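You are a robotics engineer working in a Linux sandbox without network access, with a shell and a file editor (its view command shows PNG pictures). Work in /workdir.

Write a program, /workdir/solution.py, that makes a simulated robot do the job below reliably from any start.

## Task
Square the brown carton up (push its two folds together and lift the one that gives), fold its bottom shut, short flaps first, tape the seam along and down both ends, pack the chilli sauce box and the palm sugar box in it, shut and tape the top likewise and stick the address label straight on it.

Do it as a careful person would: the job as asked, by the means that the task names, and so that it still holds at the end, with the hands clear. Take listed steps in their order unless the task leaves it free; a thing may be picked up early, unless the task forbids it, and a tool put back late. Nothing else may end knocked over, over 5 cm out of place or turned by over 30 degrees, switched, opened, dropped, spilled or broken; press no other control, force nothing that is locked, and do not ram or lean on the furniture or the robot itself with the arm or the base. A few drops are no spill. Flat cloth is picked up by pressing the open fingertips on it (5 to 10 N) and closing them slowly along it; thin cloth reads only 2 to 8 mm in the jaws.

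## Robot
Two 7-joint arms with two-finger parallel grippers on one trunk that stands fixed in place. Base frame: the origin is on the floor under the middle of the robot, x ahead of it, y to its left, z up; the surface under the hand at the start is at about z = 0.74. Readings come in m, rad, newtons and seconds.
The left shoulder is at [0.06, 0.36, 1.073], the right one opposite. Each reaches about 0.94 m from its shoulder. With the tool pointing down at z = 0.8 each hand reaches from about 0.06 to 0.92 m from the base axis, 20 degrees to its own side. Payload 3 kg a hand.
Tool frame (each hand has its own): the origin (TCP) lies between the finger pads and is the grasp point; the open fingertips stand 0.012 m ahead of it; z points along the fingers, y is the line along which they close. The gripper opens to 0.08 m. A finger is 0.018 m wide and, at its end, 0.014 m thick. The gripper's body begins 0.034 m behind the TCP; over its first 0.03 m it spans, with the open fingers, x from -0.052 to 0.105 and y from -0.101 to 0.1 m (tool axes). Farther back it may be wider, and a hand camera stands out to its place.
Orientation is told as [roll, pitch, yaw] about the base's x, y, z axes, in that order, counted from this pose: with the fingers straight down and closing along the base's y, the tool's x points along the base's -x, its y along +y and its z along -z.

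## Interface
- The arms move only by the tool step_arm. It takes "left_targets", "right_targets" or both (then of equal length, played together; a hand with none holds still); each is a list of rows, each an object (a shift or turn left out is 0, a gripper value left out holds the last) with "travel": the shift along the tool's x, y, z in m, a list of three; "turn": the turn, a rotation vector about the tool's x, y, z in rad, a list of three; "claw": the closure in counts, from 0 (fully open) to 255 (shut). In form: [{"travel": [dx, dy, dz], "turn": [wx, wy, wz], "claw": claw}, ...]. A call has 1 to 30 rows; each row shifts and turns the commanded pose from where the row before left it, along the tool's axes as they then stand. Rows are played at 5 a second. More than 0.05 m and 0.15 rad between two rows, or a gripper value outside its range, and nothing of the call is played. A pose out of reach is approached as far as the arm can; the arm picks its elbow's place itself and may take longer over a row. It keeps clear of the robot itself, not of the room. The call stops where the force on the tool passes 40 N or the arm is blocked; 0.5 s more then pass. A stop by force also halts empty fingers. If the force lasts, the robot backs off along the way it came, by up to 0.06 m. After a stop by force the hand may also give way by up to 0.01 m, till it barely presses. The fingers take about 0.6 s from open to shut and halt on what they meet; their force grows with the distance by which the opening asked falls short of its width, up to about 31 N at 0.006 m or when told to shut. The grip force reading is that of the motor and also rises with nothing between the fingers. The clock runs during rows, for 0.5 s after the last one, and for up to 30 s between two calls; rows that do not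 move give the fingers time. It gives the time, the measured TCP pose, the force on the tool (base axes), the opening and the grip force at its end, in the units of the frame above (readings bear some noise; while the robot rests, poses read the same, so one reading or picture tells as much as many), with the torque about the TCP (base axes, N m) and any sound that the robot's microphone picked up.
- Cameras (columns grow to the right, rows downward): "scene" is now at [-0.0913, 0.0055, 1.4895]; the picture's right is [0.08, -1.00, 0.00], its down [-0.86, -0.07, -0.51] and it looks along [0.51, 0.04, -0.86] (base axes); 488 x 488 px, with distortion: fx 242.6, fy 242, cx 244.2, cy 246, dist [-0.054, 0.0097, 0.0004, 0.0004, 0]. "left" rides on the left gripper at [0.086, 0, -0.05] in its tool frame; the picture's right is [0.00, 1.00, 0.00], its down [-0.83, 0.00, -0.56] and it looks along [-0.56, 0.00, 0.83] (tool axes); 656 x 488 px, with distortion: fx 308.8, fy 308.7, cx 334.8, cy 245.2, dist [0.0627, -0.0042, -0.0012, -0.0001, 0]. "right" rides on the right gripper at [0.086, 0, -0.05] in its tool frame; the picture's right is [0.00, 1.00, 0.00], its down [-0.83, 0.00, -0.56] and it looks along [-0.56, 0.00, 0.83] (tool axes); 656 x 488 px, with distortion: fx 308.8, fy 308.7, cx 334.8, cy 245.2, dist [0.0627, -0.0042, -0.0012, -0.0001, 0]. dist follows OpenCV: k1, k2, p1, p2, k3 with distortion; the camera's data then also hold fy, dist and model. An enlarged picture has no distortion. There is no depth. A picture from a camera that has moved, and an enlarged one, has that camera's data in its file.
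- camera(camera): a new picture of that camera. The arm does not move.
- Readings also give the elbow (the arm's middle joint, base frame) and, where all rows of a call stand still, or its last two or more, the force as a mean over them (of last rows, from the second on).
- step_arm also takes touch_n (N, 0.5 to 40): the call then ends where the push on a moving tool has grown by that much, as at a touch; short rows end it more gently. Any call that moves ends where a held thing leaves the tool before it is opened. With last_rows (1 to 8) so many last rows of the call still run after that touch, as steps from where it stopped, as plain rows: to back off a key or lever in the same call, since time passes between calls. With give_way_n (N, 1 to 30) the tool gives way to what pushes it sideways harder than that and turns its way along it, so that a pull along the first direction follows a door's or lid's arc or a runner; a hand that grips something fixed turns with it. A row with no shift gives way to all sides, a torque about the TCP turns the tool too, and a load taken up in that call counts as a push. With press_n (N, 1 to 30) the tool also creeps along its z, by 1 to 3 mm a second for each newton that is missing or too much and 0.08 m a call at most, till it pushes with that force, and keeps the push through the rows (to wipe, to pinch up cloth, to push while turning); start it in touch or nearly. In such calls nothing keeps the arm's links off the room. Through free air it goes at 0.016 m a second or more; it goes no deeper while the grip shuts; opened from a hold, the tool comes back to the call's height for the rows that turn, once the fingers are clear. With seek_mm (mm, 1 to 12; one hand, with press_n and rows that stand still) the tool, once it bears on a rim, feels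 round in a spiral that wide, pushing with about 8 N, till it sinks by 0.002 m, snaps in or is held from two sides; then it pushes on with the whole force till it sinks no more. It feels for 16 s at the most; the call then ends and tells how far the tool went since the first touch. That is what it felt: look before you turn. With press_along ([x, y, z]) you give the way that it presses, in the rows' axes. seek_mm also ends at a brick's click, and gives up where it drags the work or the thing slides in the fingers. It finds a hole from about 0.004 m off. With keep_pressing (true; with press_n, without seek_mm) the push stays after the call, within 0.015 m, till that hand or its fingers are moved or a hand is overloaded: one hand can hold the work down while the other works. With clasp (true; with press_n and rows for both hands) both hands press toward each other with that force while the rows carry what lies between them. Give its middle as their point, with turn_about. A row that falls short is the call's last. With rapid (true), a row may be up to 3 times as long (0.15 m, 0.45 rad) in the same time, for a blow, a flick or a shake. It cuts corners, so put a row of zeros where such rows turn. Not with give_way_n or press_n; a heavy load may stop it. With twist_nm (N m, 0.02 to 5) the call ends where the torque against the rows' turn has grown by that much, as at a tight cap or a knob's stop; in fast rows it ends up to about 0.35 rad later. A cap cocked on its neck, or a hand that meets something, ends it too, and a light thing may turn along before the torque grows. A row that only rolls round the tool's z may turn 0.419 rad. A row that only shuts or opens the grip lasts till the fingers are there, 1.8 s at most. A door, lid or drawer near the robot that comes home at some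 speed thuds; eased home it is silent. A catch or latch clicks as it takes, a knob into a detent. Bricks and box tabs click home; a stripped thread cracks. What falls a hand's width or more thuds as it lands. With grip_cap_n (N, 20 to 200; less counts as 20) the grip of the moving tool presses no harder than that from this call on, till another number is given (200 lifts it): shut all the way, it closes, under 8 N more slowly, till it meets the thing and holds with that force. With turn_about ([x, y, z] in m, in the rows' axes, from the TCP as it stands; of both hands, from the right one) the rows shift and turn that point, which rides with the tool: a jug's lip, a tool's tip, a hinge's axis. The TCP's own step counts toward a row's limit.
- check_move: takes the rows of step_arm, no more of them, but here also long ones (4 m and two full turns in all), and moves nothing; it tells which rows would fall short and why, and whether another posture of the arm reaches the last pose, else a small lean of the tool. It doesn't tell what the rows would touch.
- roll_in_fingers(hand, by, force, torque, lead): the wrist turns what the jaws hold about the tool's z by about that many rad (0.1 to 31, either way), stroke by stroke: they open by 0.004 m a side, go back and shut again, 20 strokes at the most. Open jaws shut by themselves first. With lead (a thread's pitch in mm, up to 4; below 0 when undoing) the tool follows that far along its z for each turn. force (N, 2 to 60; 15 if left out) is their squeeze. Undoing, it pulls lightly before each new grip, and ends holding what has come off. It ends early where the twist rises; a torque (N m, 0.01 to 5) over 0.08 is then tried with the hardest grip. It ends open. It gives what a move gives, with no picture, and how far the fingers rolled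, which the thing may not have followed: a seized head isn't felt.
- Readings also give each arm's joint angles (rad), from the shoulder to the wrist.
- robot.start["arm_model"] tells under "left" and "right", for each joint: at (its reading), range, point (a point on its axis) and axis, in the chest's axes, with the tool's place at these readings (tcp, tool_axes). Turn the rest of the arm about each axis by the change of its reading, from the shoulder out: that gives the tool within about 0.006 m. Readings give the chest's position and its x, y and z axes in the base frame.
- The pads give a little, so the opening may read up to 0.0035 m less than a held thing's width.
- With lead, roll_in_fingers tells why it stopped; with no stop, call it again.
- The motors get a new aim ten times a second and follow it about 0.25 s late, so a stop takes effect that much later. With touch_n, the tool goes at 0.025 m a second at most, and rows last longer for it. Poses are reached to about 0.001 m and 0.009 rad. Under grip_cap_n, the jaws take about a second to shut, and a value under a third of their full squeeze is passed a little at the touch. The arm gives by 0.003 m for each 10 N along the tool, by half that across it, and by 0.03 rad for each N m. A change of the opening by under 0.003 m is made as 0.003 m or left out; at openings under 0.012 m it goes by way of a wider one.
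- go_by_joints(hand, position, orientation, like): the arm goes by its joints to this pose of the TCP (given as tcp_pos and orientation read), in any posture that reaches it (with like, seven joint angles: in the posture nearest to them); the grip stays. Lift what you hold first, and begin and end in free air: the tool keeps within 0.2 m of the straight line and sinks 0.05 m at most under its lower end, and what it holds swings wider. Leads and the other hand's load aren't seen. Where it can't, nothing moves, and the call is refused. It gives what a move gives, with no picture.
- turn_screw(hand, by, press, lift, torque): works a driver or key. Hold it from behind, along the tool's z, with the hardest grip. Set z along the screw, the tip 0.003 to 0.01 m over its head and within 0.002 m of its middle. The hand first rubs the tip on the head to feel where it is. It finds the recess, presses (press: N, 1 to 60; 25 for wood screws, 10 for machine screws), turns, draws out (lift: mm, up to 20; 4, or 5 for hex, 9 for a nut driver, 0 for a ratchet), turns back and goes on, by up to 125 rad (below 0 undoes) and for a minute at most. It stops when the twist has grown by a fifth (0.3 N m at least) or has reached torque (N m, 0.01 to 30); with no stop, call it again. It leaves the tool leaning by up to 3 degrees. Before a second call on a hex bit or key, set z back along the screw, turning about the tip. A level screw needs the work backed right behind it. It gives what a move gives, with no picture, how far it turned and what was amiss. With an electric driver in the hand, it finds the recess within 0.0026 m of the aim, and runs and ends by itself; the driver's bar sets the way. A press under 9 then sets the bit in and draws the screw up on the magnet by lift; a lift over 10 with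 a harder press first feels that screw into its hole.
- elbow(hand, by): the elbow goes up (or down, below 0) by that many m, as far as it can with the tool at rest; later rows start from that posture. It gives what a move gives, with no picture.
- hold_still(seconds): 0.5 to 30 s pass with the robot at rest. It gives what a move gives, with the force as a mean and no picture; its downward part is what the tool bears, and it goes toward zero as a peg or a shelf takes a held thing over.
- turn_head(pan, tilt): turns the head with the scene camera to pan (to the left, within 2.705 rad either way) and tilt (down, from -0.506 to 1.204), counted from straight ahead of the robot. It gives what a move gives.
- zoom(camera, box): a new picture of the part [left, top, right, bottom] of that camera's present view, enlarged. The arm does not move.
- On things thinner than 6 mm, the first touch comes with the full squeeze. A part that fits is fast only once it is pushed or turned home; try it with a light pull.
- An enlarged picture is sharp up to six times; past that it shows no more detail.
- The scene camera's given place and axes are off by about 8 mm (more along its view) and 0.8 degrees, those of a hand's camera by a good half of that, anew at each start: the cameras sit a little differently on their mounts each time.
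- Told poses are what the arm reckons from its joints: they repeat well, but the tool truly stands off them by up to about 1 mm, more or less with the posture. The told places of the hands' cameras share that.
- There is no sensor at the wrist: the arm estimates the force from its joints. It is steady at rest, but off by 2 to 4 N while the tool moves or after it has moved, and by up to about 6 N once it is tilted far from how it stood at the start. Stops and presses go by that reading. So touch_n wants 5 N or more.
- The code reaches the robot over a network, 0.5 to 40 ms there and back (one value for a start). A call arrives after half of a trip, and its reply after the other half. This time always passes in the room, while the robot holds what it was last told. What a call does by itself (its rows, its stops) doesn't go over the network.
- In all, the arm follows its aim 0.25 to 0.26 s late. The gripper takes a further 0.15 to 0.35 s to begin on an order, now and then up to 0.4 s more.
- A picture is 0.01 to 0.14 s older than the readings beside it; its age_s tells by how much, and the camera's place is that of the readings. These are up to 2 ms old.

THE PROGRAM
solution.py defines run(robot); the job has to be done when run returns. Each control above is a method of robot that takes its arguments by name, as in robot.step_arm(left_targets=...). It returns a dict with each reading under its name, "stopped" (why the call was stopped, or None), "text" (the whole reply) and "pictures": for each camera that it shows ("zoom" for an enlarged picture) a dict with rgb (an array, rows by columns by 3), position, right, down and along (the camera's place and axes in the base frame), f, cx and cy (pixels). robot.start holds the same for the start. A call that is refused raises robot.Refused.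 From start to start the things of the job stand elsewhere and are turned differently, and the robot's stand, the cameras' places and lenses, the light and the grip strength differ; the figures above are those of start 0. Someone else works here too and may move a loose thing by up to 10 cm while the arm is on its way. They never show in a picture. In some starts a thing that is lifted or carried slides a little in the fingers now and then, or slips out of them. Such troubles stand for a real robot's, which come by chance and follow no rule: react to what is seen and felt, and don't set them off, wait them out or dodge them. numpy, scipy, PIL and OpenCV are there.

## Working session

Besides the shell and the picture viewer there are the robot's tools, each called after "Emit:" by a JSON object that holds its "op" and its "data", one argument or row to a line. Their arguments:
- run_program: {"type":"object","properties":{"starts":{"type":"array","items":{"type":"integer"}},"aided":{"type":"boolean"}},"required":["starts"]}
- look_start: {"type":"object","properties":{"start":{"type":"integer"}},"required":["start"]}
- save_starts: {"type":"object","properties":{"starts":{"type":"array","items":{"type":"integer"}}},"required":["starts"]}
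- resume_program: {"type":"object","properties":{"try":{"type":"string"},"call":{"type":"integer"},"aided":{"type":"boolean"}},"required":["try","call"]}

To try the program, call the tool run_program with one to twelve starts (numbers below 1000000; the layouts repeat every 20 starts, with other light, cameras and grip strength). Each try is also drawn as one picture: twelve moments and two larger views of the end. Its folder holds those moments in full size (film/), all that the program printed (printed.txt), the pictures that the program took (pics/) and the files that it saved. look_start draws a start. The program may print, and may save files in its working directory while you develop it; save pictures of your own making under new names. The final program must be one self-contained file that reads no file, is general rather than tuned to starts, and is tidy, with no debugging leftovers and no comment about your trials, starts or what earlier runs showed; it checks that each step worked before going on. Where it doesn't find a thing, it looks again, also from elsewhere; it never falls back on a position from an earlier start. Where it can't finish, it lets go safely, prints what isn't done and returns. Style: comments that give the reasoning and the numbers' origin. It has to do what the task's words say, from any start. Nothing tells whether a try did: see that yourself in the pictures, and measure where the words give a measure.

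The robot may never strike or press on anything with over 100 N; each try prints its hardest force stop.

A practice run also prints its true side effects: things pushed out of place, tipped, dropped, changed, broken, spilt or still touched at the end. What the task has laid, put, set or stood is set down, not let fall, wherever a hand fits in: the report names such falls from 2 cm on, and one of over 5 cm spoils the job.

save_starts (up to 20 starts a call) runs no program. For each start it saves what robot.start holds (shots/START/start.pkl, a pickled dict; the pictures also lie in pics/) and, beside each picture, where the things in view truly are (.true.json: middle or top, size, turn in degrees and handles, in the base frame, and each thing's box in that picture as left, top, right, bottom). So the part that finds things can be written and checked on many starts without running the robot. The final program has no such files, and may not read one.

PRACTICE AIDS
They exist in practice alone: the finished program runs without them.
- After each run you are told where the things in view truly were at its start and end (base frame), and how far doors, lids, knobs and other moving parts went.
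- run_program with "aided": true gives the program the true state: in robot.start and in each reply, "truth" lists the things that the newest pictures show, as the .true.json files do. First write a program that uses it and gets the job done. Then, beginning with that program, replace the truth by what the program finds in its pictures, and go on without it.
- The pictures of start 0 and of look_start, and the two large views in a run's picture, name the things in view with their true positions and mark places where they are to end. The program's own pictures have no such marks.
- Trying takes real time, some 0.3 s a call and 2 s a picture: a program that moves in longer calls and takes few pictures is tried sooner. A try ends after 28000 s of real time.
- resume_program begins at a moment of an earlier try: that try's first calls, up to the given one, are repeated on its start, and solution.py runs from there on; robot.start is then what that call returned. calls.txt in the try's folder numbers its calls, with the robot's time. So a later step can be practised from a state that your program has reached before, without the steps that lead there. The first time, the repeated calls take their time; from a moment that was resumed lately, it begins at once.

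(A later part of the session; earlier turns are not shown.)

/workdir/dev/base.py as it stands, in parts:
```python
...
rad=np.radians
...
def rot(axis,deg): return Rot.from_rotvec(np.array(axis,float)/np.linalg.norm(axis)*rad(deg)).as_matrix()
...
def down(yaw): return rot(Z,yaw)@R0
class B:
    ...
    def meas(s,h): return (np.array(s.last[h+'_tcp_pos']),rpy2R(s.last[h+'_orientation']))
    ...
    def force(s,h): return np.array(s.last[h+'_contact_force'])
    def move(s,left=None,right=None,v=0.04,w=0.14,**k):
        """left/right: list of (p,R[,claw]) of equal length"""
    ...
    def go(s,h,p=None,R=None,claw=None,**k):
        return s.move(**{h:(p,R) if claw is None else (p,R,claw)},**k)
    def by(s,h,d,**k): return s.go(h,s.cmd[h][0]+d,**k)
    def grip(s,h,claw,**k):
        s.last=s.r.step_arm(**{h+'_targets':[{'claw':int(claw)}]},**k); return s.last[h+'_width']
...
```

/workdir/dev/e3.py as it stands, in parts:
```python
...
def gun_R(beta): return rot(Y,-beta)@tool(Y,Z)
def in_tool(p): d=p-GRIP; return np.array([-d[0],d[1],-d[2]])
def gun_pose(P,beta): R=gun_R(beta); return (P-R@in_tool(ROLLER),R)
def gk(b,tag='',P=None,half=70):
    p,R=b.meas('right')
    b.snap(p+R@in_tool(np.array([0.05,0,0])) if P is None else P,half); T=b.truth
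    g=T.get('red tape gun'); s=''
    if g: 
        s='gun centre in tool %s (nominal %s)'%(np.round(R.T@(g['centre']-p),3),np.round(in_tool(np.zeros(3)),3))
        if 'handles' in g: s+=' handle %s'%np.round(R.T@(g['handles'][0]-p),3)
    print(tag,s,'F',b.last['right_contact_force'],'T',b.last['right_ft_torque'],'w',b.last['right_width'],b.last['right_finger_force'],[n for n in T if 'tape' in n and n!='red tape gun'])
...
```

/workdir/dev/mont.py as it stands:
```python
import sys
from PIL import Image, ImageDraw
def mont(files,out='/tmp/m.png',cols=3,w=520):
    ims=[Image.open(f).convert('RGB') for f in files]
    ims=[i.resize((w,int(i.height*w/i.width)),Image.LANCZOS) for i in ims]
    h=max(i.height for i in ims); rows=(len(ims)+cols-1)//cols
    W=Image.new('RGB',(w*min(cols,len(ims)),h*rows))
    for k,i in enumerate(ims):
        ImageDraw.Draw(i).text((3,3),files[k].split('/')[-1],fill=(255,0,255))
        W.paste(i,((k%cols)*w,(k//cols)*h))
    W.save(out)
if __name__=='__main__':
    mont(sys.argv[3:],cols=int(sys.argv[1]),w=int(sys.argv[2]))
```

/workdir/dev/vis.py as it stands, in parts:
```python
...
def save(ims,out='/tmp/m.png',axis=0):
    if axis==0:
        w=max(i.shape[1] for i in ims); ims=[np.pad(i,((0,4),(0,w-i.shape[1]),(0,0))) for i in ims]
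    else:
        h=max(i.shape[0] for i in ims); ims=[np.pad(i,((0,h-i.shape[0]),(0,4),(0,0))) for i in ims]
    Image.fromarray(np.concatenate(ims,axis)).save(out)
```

View /tmp/m.png

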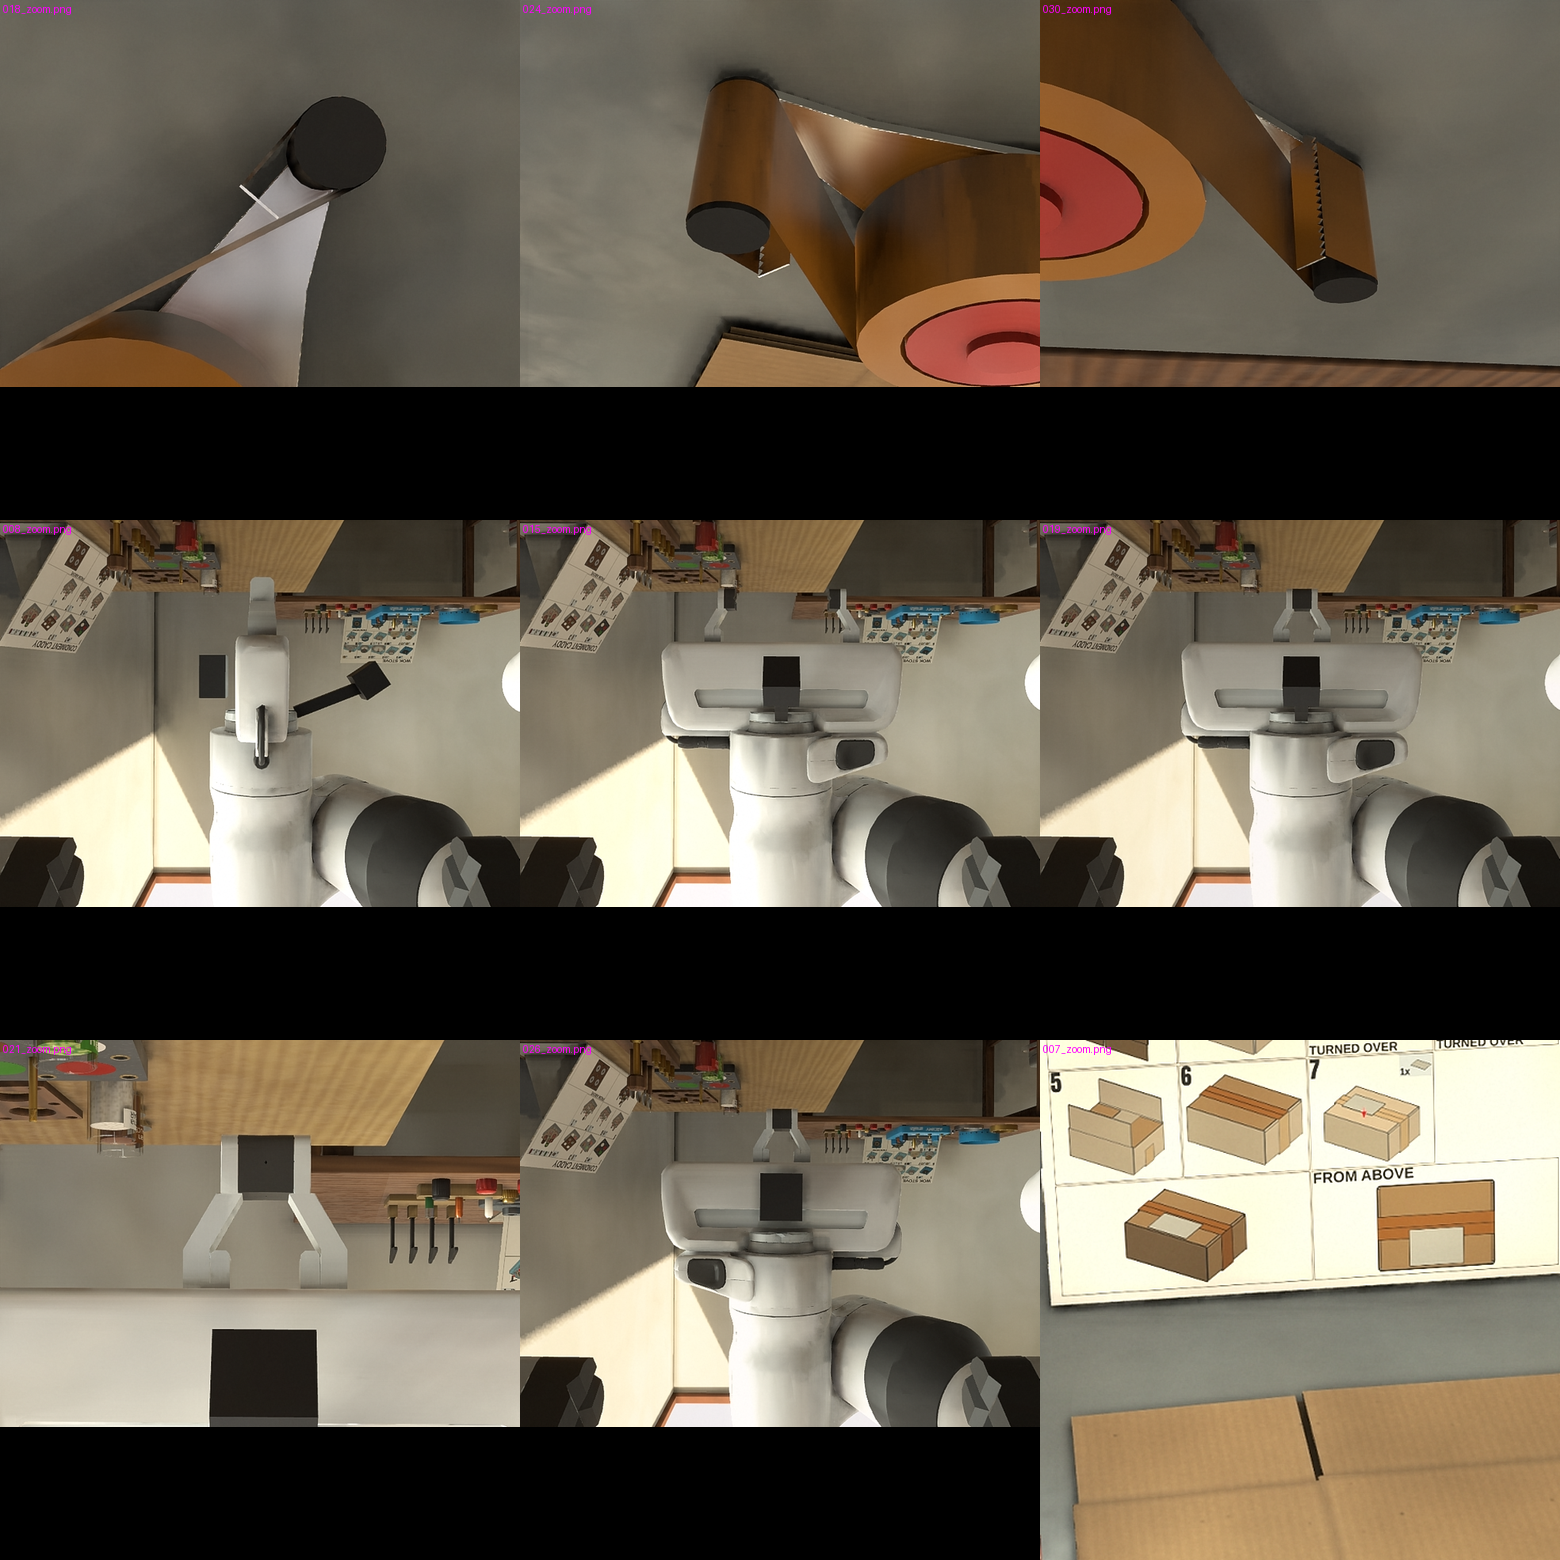

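```bash
cd /workdir; cat > /tmp/m.py <<'EOF'
def F(b,h='right'): return np.round(b.force(h),1)
def st(b,tag):
    b.last=b.r.hold_still(seconds=0.5)
    p,R=b.meas('right'); P=p+R@in_tool(ROLLER)
    print(tag,'roller',np.round(P,4),'F',F(b),'T',np.round(b.last['right_ft_torque'],2),'L',F(b,'left'),b.last['text'].split('head pan')[1].split('\n',1)[1:])
def run(robot):
    b=B(robot)
    robot.turn_head(pan=-0.15,tilt=0.7)
    c=np.array([0.531,-0.0955,0.931]); Q=rot(Z,2); e=Q@X
    def gp(x,z,beta):
        R=Q@gun_R(beta); return (c+x*e+z*Z-R@in_tool(ROLLER),R)
    b.go('right',*gp(0.17,0.0,0)); b.go('right',*gp(0.15,-0.055,0),v=0.01); st(b,'free')
    for x in(0.140,0.137,0.135,0.133,0.131):
        b.go('right',*gp(x,-0.055,0),v=0.002); st(b,x)
    gk(b,'wall',c)
    for z in(-0.045,-0.03,-0.015,0):
        b.go('right',*gp(0.132,z,0),v=0.004); st(b,z)
    gk(b,'up',c); robot.camera(camera='left')
    for a in(30,60,90):
        b.go('right',*gp(0.124+0.009*np.cos(rad(a)),0.009*np.sin(rad(a)),a/9),v=0.004); st(b,a)
    for x in(0.11,0.09,0.07):
        b.go('right',*gp(x,0.009,10),v=0.004); st(b,x)
    gk(b,'top',c); robot.camera(camera='left')
    for n,t in b.truth.items():
        if 'tape' in n: print(t)
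EOF
cat dev/base.py dev/e2.py dev/e3.py /tmp/m.py > solution.py
```

```text
(no output)
```

Emit:
{"op": "resume_program", "data": {
  "try": "026_start1",
  "call": 100,
  "aided": true
}}

```text
start 1: the program ran to its end; ended at 184 s after 40 calls; force stops 0; side effects: kit carton back bottom is still touched; kit carton front bottom is still touched; picture: runs/027_start1/film.png
truly, at the start (base frame, m): brown carton middle [0.568, -0.043, 0.742], turned -82.0 degrees; chilli sauce box middle [0.486, 0.154, 0.775], turned 1.0 degrees; brown carton inside top [0.524, -0.049, 0.828], turned -82.0 degrees; palm sugar box middle [0.529, 0.325, 0.765], turned 56.0 degrees; address label middle [0.673, 0.227, 0.815], turned -98.0 degrees; brown carton back bottom flap middle [0.499, -0.224, 0.752], turned to 0.0 degrees (shut 90.0, open 0.0); brown carton back wall middle [0.592, -0.211, 0.752], turned to 178.0 degrees (shut 90.0, open 0.0); brown carton back top flap middle [0.685, -0.198, 0.752], turned to 0.0 degrees (shut 90.0, open 0.0); brown carton front bottom flap middle [0.476, -0.056, 0.742], turned to 0.0 degrees (shut 90.0, open 0.0); brown carton left bottom flap middle [0.474, -0.02, 0.749], turned to 0.0 degrees (shut 90.0, open 0.0); brown carton left wall middle [0.564, -0.008, 0.749], turned to 2.0 degrees (shut 90.0, open 0.0); brown carton front top flap middle [0.661, -0.029, 0.742], turned to 0.0 degrees (shut 90.0, open 0.0); brown carton left top flap middle [0.653, 0.005, 0.749], turned to 0.0 degrees (shut 90.0, open 0.0); label feeder middle [0.699, 0.223, 0.777], turned -98.0 degrees; leaflet middle [0.899, -0.094, 0.873], turned -103.0 degrees; red tape gun middle [0.695, -0.485, 0.769], turned 22.0 degrees
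truly, at the end (base frame, m): brown carton middle [0.529, -0.009, 0.876], turned -177.0 degrees; chilli sauce box middle [0.485, 0.155, 0.775], turned 2.0 degrees; brown carton inside top [0.534, -0.095, 0.921], turned -177.0 degrees; palm sugar box middle [0.529, 0.325, 0.765], turned 56.0 degrees; address label middle [0.673, 0.227, 0.815], turned -98.0 degrees; brown carton right bottom flap middle [0.452, -0.101, 0.923], turned to 89.6 degrees (shut 90.0, open 0.0); brown carton back bottom flap middle [0.53, -0.14, 0.932], turned to 84.1 degrees (shut 90.0, open 0.0); brown carton right wall middle [0.409, -0.102, 0.876], turned to 87.7 degrees (shut 90.0, open 0.0); brown carton front bottom flap middle [0.532, -0.052, 0.931], turned to 85.4 degrees (shut 90.0, open 0.0); brown carton back wall middle [0.532, -0.182, 0.876], turned to 92.3 degrees (shut 90.0, open 0.0); brown carton left bottom flap middle [0.609, -0.09, 0.923], turned to 89.6 degrees (shut 90.0, open 0.0); brown carton right top flap middle [0.409, -0.102, 0.787], turned to 0.2 degrees (shut 90.0, open 0.0); brown carton back top flap middle [0.532, -0.182, 0.783], turned to 0.7 degrees (shut 90.0, open 0.0); brown carton front top flap middle [0.53, -0.009, 0.783], turned to 0.1 degrees (shut 90.0, open 0.0); brown carton left wall middle [0.652, -0.09, 0.876], turned to 87.7 degrees (shut 90.0, open 0.0); red tape gun middle [0.493, -0.25, 0.767], turned -4.0 degrees
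truly, parts that move: brown carton back bottom flap turns from 90 (shut) to 0 (open) degrees: 0 at the start, 0 to 88.2 on the way, 84.1 at the end; brown carton back wall turns from 90 (shut) to 0 (open) degrees: 178 at the start, 92.2 to 178 on the way, 92.3 at the end; brown carton back top flap turns from 90 (shut) to 0 (open) degrees: 0 at the start, 0 to 0.7 on the way, 0.7 at the end; brown carton front bottom flap turns from 90 (shut) to 0 (open) degrees: 0 at the start, 0 to 88.7 on the way, 85.4 at the end; brown carton left bottom flap turns from 90 (shut) to 0 (open) degrees: 0 at the start, 0 to 89.7 on the way, 89.6 at the end; brown carton left wall turns from 90 (shut) to 0 (open) degrees: 2 at the start, 2 to 87.8 on the way, 87.7 at the end; brown carton front top flap turns from 90 (shut) to 0 (open) degrees: 0 at the start, 0 to 0.1 on the way, 0.1 at the end; brown carton left top flap turns from 90 (shut) to 0 (open) degrees: 0 at the start, 0 to 0 on the way, 0 at the end
free roller [ 0.681  -0.0902  0.8775] F [ 0.9 -3.1  0.5] T [ 0.19 -0.03  0.33] L [ 1.  -0.6  7.2] []
0.14 roller [ 0.6708 -0.0906  0.8771] F [ 1.  -3.6 -0.6] T [ 0.38 -0.07  0.11] L [ 1.  -0.6  7.2] []
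0.137 roller [ 0.6673 -0.091   0.8775] F [ 0.6 -3.7 -1.1] T [ 0.39 -0.09  0.06] L [ 0.8 -0.6  7.2] []
0.135 roller [ 0.6658 -0.0908  0.8774] F [ 0.9 -3.3 -1. ] T [ 0.3  -0.15  0.05] L [ 0.9 -0.6  7.2] []
0.133 roller [ 0.6636 -0.0908  0.8774] F [ 1.2 -3.6 -1.6] T [ 0.38 -0.15  0.16] L [ 0.9 -0.7  7.2] []
0.131 roller [ 0.6614 -0.0909  0.877 ] F [ 1.1 -3.6 -1.2] T [ 0.35 -0.11  0.02] L [ 0.9 -0.7  7.2] []
wall gun centre in tool [-0.294 -0.207 -0.153] (nominal [-0.042  0.017 -0.   ]) handle [-0.301 -0.298 -0.125] F [1.1, -3.6, -1.2] T [0.35, -0.11, 0.02] w 0.0 24.2 []
-0.045 roller [ 0.6624 -0.0912  0.8869] F [ 0.7 -2.7 -1.9] T [ 0.39 -0.16 -0.1 ] L [ 0.8 -0.7  7.2] []
-0.03 roller [ 0.6628 -0.0915  0.9019] F [ 0.2 -3.  -1.3] T [ 0.37 -0.09 -0.13] L [ 0.9 -0.7  7.2] []
-0.015 roller [ 0.6624 -0.0909  0.916 ] F [ 1.  -2.6 -0.4] T [ 0.17 -0.12  0.04] L [ 0.9 -0.8  7.2] []
0 roller [ 0.6621 -0.091   0.9319] F [ 1.4 -3.7 -0.6] T [ 0.3  -0.12  0.03] L [ 0.8 -0.8  7.2] []
up gun centre in tool [-0.348 -0.208 -0.152] (nominal [-0.042  0.017 -0.   ]) handle [-0.355 -0.299 -0.124] F [1.4, -3.7, -0.6] T [0.3, -0.12, 0.03] w 0.0 24.2 []
30 roller [ 0.6622 -0.0898  0.9362] F [ 1.3 -4.1 -0.6] T [ 0.27 -0.11  0.15] L [ 0.9 -0.7  7.3] []
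60 roller [ 0.6598 -0.0902  0.939 ] F [ 0.9 -3.3 -1.2] T [ 0.49 -0.06  0.1 ] L [ 0.8 -0.7  7.2] []
90 roller [ 0.654  -0.091   0.9407] F [ 1.8 -3.4 -0.5] T [ 0.32 -0.09  0.12] L [ 0.8 -0.6  7.2] []
0.11 roller [ 0.6402 -0.0915  0.9408] F [ 0.9 -4.  -0.8] T [ 0.55 -0.14  0.15] L [ 0.8 -0.7  7.2] []
0.09 roller [ 0.6199 -0.092   0.9402] F [ 2.  -3.7  0.7] T [ 0.27 -0.01  0.12] L [ 0.8 -0.6  7.2] []
0.07 roller [ 0.6008 -0.0929  0.9406] F [ 1.  -3.4 -0.8] T [ 0.36 -0.04  0.19] L [ 0.8 -0.7  7.3] []
top gun centre in tool [-0.335 -0.174 -0.154] (nominal [-0.042  0.017 -0.   ]) handle [-0.326 -0.265 -0.126] F [1.0, -3.4, -0.8] T [0.36, -0.04, 0.19] w 0.0 25.0 []
{'name': 'red tape gun', 'centre': [0.493, -0.25, 0.767], 'size': [0.307, 0.125, 0.058], 'yaw': -4.0, 'tilt': 175, 'foot_top_z': [0.725, 0.809], 'handles': [[0.401, -0.226, 0.76]]}
```

View /workdir/runs/027_start1/film.png

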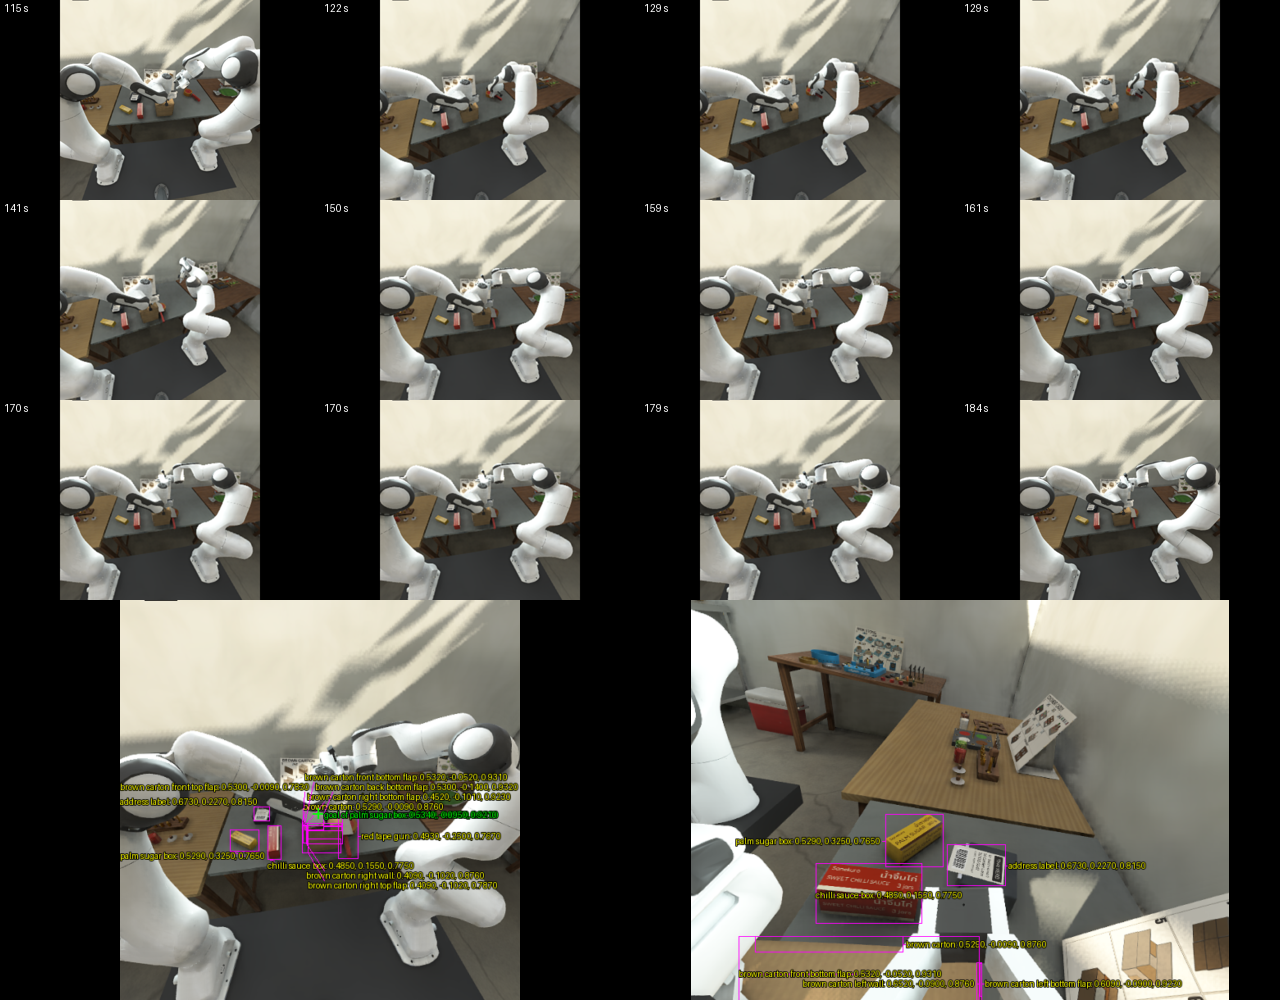

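```bash
cd /workdir; cat runs/027_start1/printed.txt | head -5; tail -45 runs/027_start1/calls.txt | head -15; cat runs/026_start1/printed.txt; ls runs/027_start1/film
```

```text
free roller [ 0.681  -0.0902  0.8775] F [ 0.9 -3.1  0.5] T [ 0.19 -0.03  0.33] L [ 1.  -0.6  7.2] []
0.14 roller [ 0.6708 -0.0906  0.8771] F [ 1.  -3.6 -0.6] T [ 0.38 -0.07  0.11] L [ 1.  -0.6  7.2] []
0.137 roller [ 0.6673 -0.091   0.8775] F [ 0.6 -3.7 -1.1] T [ 0.39 -0.09  0.06] L [ 0.8 -0.6  7.2] []
0.135 roller [ 0.6658 -0.0908  0.8774] F [ 0.9 -3.3 -1. ] T [ 0.3  -0.15  0.05] L [ 0.9 -0.6  7.2] []
0.133 roller [ 0.6636 -0.0908  0.8774] F [ 1.2 -3.6 -1.6] T [ 0.38 -0.15  0.16] L [ 0.9 -0.7  7.2] []
96 135.1 s step_arm
97 135.2 s zoom
98 140.9 s step_arm
99 140.9 s zoom
100 144.4 s step_arm
101 145.5 s turn_head
102 148.2 s step_arm
103 149.9 s step_arm
104 150.9 s hold_still
105 152.5 s step_arm
106 153.5 s hold_still
107 154.4 s step_arm
108 155.4 s hold_still
109 156.1 s step_arm
110 157.1 s hold_still
gripped gun centre in tool [-0.042  0.017  0.001] (nominal [-0.042  0.017 -0.   ]) handle [ 0.051 -0.001  0.001] F [-0.9, 0.5, -0.2] T [0.18, -0.1, 0.12] w 0.0218 34.0 []
lifted gun centre in tool [-0.043  0.017  0.001] (nominal [-0.042  0.017 -0.   ]) handle [ 0.051 -0.001  0.002] F [-1.5, -0.2, -4.4] T [0.03, -0.08, -0.11] w 0.0218 34.0 []
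held gun centre in tool [-0.043  0.017  0.001] (nominal [-0.042  0.017 -0.   ]) handle [ 0.051 -0.001  0.002] F [-1.3, -0.3, -4.3] T [0.04, -0.06, -0.1] w 0.0218 33.3 []
high gun centre in tool [-0.043  0.017  0.001] (nominal [-0.042  0.017 -0.   ]) handle [ 0.05  -0.001  0.001] F [-0.1, 0.0, -4.1] T [0.06, 0.36, -0.03] w 0.0218 33.9 []
upright gun centre in tool [-0.044  0.018  0.   ] (nominal [-0.042  0.017 -0.   ]) handle [0.05  0.001 0.001] F [0.6, -2.9, -5.6] T [0.22, -0.11, 0.06] w 0.0218 34.1 []
60 gun centre in tool [-0.044  0.017  0.   ] (nominal [-0.042  0.017 -0.   ]) handle [ 0.05  -0.001  0.001] F [1.4, -3.9, -5.1] T [0.44, 0.3, 0.28] w 0.0218 34.7 []
upright gun centre in tool [-0.044  0.017  0.001] (nominal [-0.042  0.017 -0.   ]) handle [0.05  0.    0.001] F [0.2, -2.4, -4.9] T [0.27, 0.1, 0.0] w 0.0218 33.8 []
00_115s.png
01_122s.png
02_129s.png
03_129s.png
04_141s.png
05_150s.png
06_159s.png
07_161s.png
08_170s.png
09_170s.png
10_179s.png
11_184s.png
```

```bash
cd /workdir; sed -n 80,101p runs/027_start1/calls.txt | tr '\n' ';'; echo;  sed -n 80,101p runs/026_start1/calls.txt | tr '\n' ';'; rm -f /tmp/m.png; python dev/mont.py 3 520 runs/027_start1/film/0[345]*.png; ls runs/027_start1/pics
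```

```text
80 114.8 s step_arm;81 114.9 s zoom;82 116.0 s turn_head;83 118.8 s step_arm;84 120.3 s step_arm;85 121.6 s step_arm;86 122.7 s step_arm;87 123.7 s hold_still;88 123.7 s camera;89 123.7 s zoom;90 125.8 s step_arm;91 125.8 s zoom;92 129.4 s hold_still;93 129.4 s zoom;94 131.9 s step_arm;95 131.9 s zoom;96 135.1 s step_arm;97 135.2 s zoom;98 140.9 s step_arm;99 140.9 s zoom;100 144.4 s step_arm;101 145.5 s turn_head;
80 114.8 s step_arm;81 114.9 s zoom;82 116.0 s turn_head;83 118.8 s step_arm;84 120.3 s step_arm;85 121.6 s step_arm;86 122.7 s step_arm;87 123.7 s hold_still;88 123.7 s camera;89 123.7 s zoom;90 125.8 s step_arm;91 125.8 s zoom;92 129.4 s hold_still;93 129.4 s zoom;94 131.9 s step_arm;95 131.9 s zoom;96 138.6 s step_arm;97 138.6 s zoom;98 141.9 s step_arm;99 141.9 s zoom;100 145.4 s step_arm;101 145.4 s zoom;145_scene.json
145_scene.png
146_zoom.json
146_zoom.png
156_zoom.json
156_zoom.png
157_left.json
157_left.png
171_zoom.json
171_zoom.png
172_left.json
172_left.png
```

View /tmp/m.png

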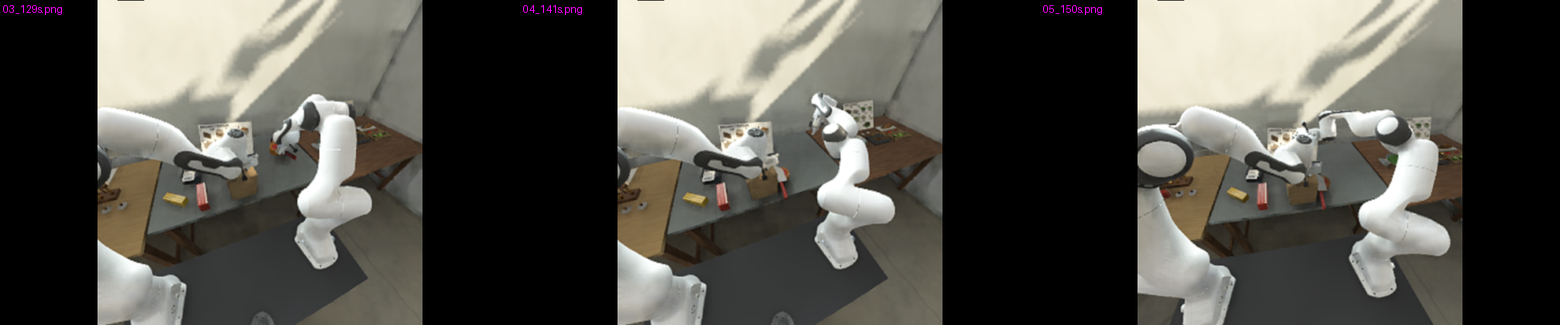

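```bash
cd /workdir; python - <<'EOF'
s=open('/tmp/m.py').read()
s=s.replace("    b.go('right',*gp(0.17,0.0,0));","    b.go('right',*gun_pose(c+0.18*X-0.2*Y+0.0*Z,0),w=0.08); gk(b,'upright'); print(b.last['text'])\n    if b.last['right_width']<0.01: return\n    b.go('right',*gp(0.17,0.0,0));")
open('/tmp/m.py','w').write(s)
EOF
cat dev/base.py dev/e2.py dev/e3.py /tmp/m.py > solution.py
```

```text
(no output)
```

Emit:
{"op": "resume_program", "data": {
  "try": "026_start1",
  "call": 94,
  "aided": true
}}

```text
start 1: the program ran to its end; ended at 139 s after 4 calls; force stops 0; side effects: kit carton back bottom is still touched; kit carton front bottom is still touched; picture: runs/028_start1/film.png
truly, at the start (base frame, m): brown carton middle [0.568, -0.043, 0.742], turned -82.0 degrees; chilli sauce box middle [0.486, 0.154, 0.775], turned 1.0 degrees; brown carton inside top [0.524, -0.049, 0.828], turned -82.0 degrees; palm sugar box middle [0.529, 0.325, 0.765], turned 56.0 degrees; address label middle [0.673, 0.227, 0.815], turned -98.0 degrees; brown carton back bottom flap middle [0.499, -0.224, 0.752], turned to 0.0 degrees (shut 90.0, open 0.0); brown carton back wall middle [0.592, -0.211, 0.752], turned to 178.0 degrees (shut 90.0, open 0.0); brown carton back top flap middle [0.685, -0.198, 0.752], turned to 0.0 degrees (shut 90.0, open 0.0); brown carton front bottom flap middle [0.476, -0.056, 0.742], turned to 0.0 degrees (shut 90.0, open 0.0); brown carton left bottom flap middle [0.474, -0.02, 0.749], turned to 0.0 degrees (shut 90.0, open 0.0); brown carton left wall middle [0.564, -0.008, 0.749], turned to 2.0 degrees (shut 90.0, open 0.0); brown carton front top flap middle [0.661, -0.029, 0.742], turned to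 0.0 degrees (shut 90.0, open 0.0); brown carton left top flap middle [0.653, 0.005, 0.749], turned to 0.0 degrees (shut 90.0, open 0.0); label feeder middle [0.699, 0.223, 0.777], turned -98.0 degrees; leaflet middle [0.899, -0.094, 0.873], turned -103.0 degrees; red tape gun middle [0.695, -0.485, 0.769], turned 22.0 degrees
truly, at the end (base frame, m): brown carton middle [0.531, -0.01, 0.876], turned -178.0 degrees; chilli sauce box middle [0.485, 0.155, 0.775], turned 2.0 degrees; brown carton inside top [0.534, -0.097, 0.921], turned -178.0 degrees; palm sugar box middle [0.529, 0.325, 0.765], turned 56.0 degrees; address label middle [0.673, 0.227, 0.815], turned -98.0 degrees; brown carton right bottom flap middle [0.452, -0.102, 0.923], turned to 89.6 degrees (shut 90.0, open 0.0); brown carton back bottom flap middle [0.529, -0.141, 0.932], turned to 84.1 degrees (shut 90.0, open 0.0); brown carton right wall middle [0.409, -0.102, 0.876], turned to 87.7 degrees (shut 90.0, open 0.0); brown carton front bottom flap middle [0.533, -0.053, 0.931], turned to 85.3 degrees (shut 90.0, open 0.0); brown carton back wall middle [0.531, -0.184, 0.876], turned to 92.3 degrees (shut 90.0, open 0.0); brown carton left bottom flap middle [0.61, -0.093, 0.923], turned to 89.6 degrees (shut 90.0, open 0.0); brown carton right top flap middle [0.409, -0.101, 0.787], turned to 0.2 degrees (shut 90.0, open 0.0); brown carton back top flap middle [0.531, -0.184, 0.783], turned to 0.3 degrees (shut 90.0, open 0.0); brown carton front top flap middle [0.531, -0.01, 0.783], turned to 0.2 degrees (shut 90.0, open 0.0); brown carton left wall middle [0.653, -0.093, 0.876], turned to 87.7 degrees (shut 90.0, open 0.0); brown carton left top flap middle [0.653, -0.093, 0.787], turned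 to 0.0 degrees (shut 90.0, open 0.0)
truly, parts that move: brown carton back bottom flap turns from 90 (shut) to 0 (open) degrees: 0 at the start, 0 to 88.1 on the way, 84.1 at the end; brown carton back wall turns from 90 (shut) to 0 (open) degrees: 178 at the start, 92.3 to 178 on the way, 92.3 at the end; brown carton back top flap turns from 90 (shut) to 0 (open) degrees: 0 at the start, 0 to 0.3 on the way, 0.3 at the end; brown carton front bottom flap turns from 90 (shut) to 0 (open) degrees: 0 at the start, 0 to 88.6 on the way, 85.3 at the end; brown carton left bottom flap turns from 90 (shut) to 0 (open) degrees: 0 at the start, 0 to 89.7 on the way, 89.6 at the end; brown carton left wall turns from 90 (shut) to 0 (open) degrees: 2 at the start, 2 to 87.7 on the way, 87.7 at the end; brown carton front top flap turns from 90 (shut) to 0 (open) degrees: 0 at the start, 0 to 0.2 on the way, 0.2 at the end; brown carton left top flap turns from 90 (shut) to 0 (open) degrees: 0 at the start, 0 to 0 on the way, 0 at the end
upright gun centre in tool [-0.346 -0.063 -0.233] (nominal [-0.042  0.017 -0.   ]) handle [-0.346 -0.138 -0.292] F [0.6, -3.6, -2.0] T [0.33, -0.27, 0.02] w 0.0 25.0 []
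t: 138.9
left_tcp_pos: [0.4569, -0.1034, 0.9473]
left_orientation: [-0.009, -0.182, -0.007]
left_contact_force: [0.9, 0.2, 5.4]
left_ft_torque: [0.1, -0.05, -0.05]
left_width: 0.0603
left_finger_force: 0.9
left_joint angles: [0.23, 0.365, 0.684, 2.046, -0.539, 0.754, 1.248]
left_elbow: [0.2161, 0.27, 1.3449]
right_tcp_pos: [0.743, -0.2954, 1.1153]
right_orientation: [1.462, 1.571, -0.106]
right_contact_force: [0.6, -3.6, -2.0]
right_ft_torque: [0.33, -0.27, 0.02]
right_width: 0.0
right_finger_force: 25.0
right_joint angles: [-0.468, 0.644, 0.325, 1.482, 1.302, 1.653, 1.051]
right_elbow: [0.2969, -0.45, 1.2791]
right joints allow a turn about the tool's z of: [0.873, -4.712]
chest position: [-0.0, 0.0001, 1.0729]
chest axes: [[1.0, 0.0, 0.0], [0.0, 1.0, 0.0], [0.0, 0.0, 1.0]]
head pan, tilt: [-0.15, 0.7]
```

```bash
cd /workdir; tail -12 runs/028_start1/calls.txt | tr '\n' ';'; ls runs/028_start1/film;  rm -f /tmp/m.png; python - <<'EOF'
from PIL import Image
import glob
fs=sorted(glob.glob('/workdir/runs/028_start1/film/*.png'))[-8:]
ims=[Image.open(f).convert('RGB') for f in fs]
print(ims[0].size)
w,h=ims[0].size
W=Image.new('RGB',(1600,800))
for k,i in enumerate(ims):
    W.paste(i.crop((w*.45,h*.2,w*.75,h*.68)).resize((400,400),Image.LANCZOS),((k%4)*400,(k//4)*400))
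W.save('/tmp/m.png')
EOF
```

```text
87 123.7 s hold_still;88 123.7 s camera;89 123.7 s zoom;90 125.8 s step_arm;91 125.8 s zoom;92 129.4 s hold_still;93 129.4 s zoom;94 131.3 s step_arm;95 132.4 s turn_head;96 138.9 s step_arm;97 139.0 s camera;98 139.0 s zoom;00_115s.png
01_115s.png
02_122s.png
03_122s.png
04_129s.png
05_129s.png
06_139s.png
07_139s.png
08_139s.png
09_139s.png
10_139s.png
11_139s.png
(640, 400)
```

View /tmp/m.png

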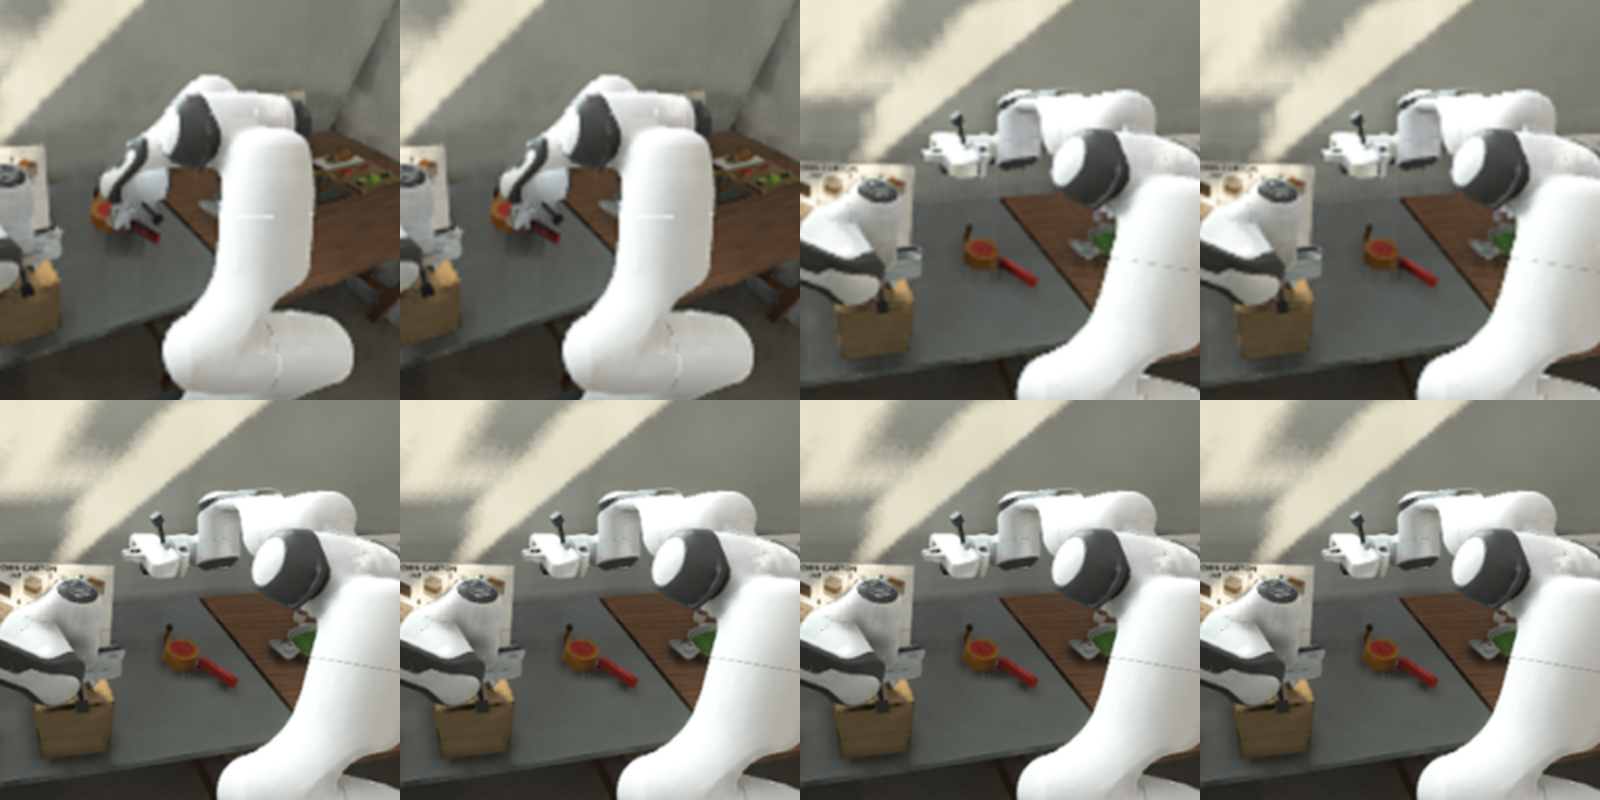

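```bash
cd /workdir; cp /tmp/m.py /tmp/tape1.py; cat > /tmp/m.py <<'EOF'
def see(b):
    r=b.r.camera(camera='scene'); return {t['name']:t for t in r['truth']}.get('red tape gun')
def run(robot):
    b=B(robot)
    robot.turn_head(pan=-0.5,tilt=0.8)
    for dz in(0,-0.014,0,-0.014):
        b.go('right',np.r_[b.cmd['right'][0][:2],1.05],None,64); b.go('right',np.array([0.45,-0.5,1.1]))
        g=see(b)
        if g is None or g.get('tilt',0)>20: print('gun',g); return
        G=np.array(g['centre']); yaw=g['yaw']
        p=G+rot(Z,yaw)@np.array([-0.044,-0.017,dz]); R=down(yaw)
        b.go('right',np.r_[p[:2],0.9],R,64); b.go('right',p+0.05*Z); b.go('right',p,v=0.01)
        b.grip('right',255); log=[]
        ok=b.by('right',0.03*Z,v=0.005); t0=b.last['t']
        for k in range(8):
            if not ok: break
            ok=b.move(right=[(p+0.03*Z+d,None) for d in(-0.08*X+0.08*Z,0*X)]*2,v=0.02)
            g=see(b); q,Rm=b.meas('right')
            log.append('%s/%s'%(np.round(1000*Rm.T@(g['centre']-q)).astype(int).tolist(),g.get('tilt',0)) if g else '?')
        print('dz',dz,'ok' if ok else 'LOST','t %.0f'%(b.last['t']-t0),'w',b.last['right_width'],b.last['right_finger_force'],' '.join(log).replace(', ',','))
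        if ok: b.go('right',p+0.001*Z,v=0.005)
        b.grip('right',64)
EOF
cat dev/base.py /tmp/m.py > solution.py
```

```text
(no output)
```

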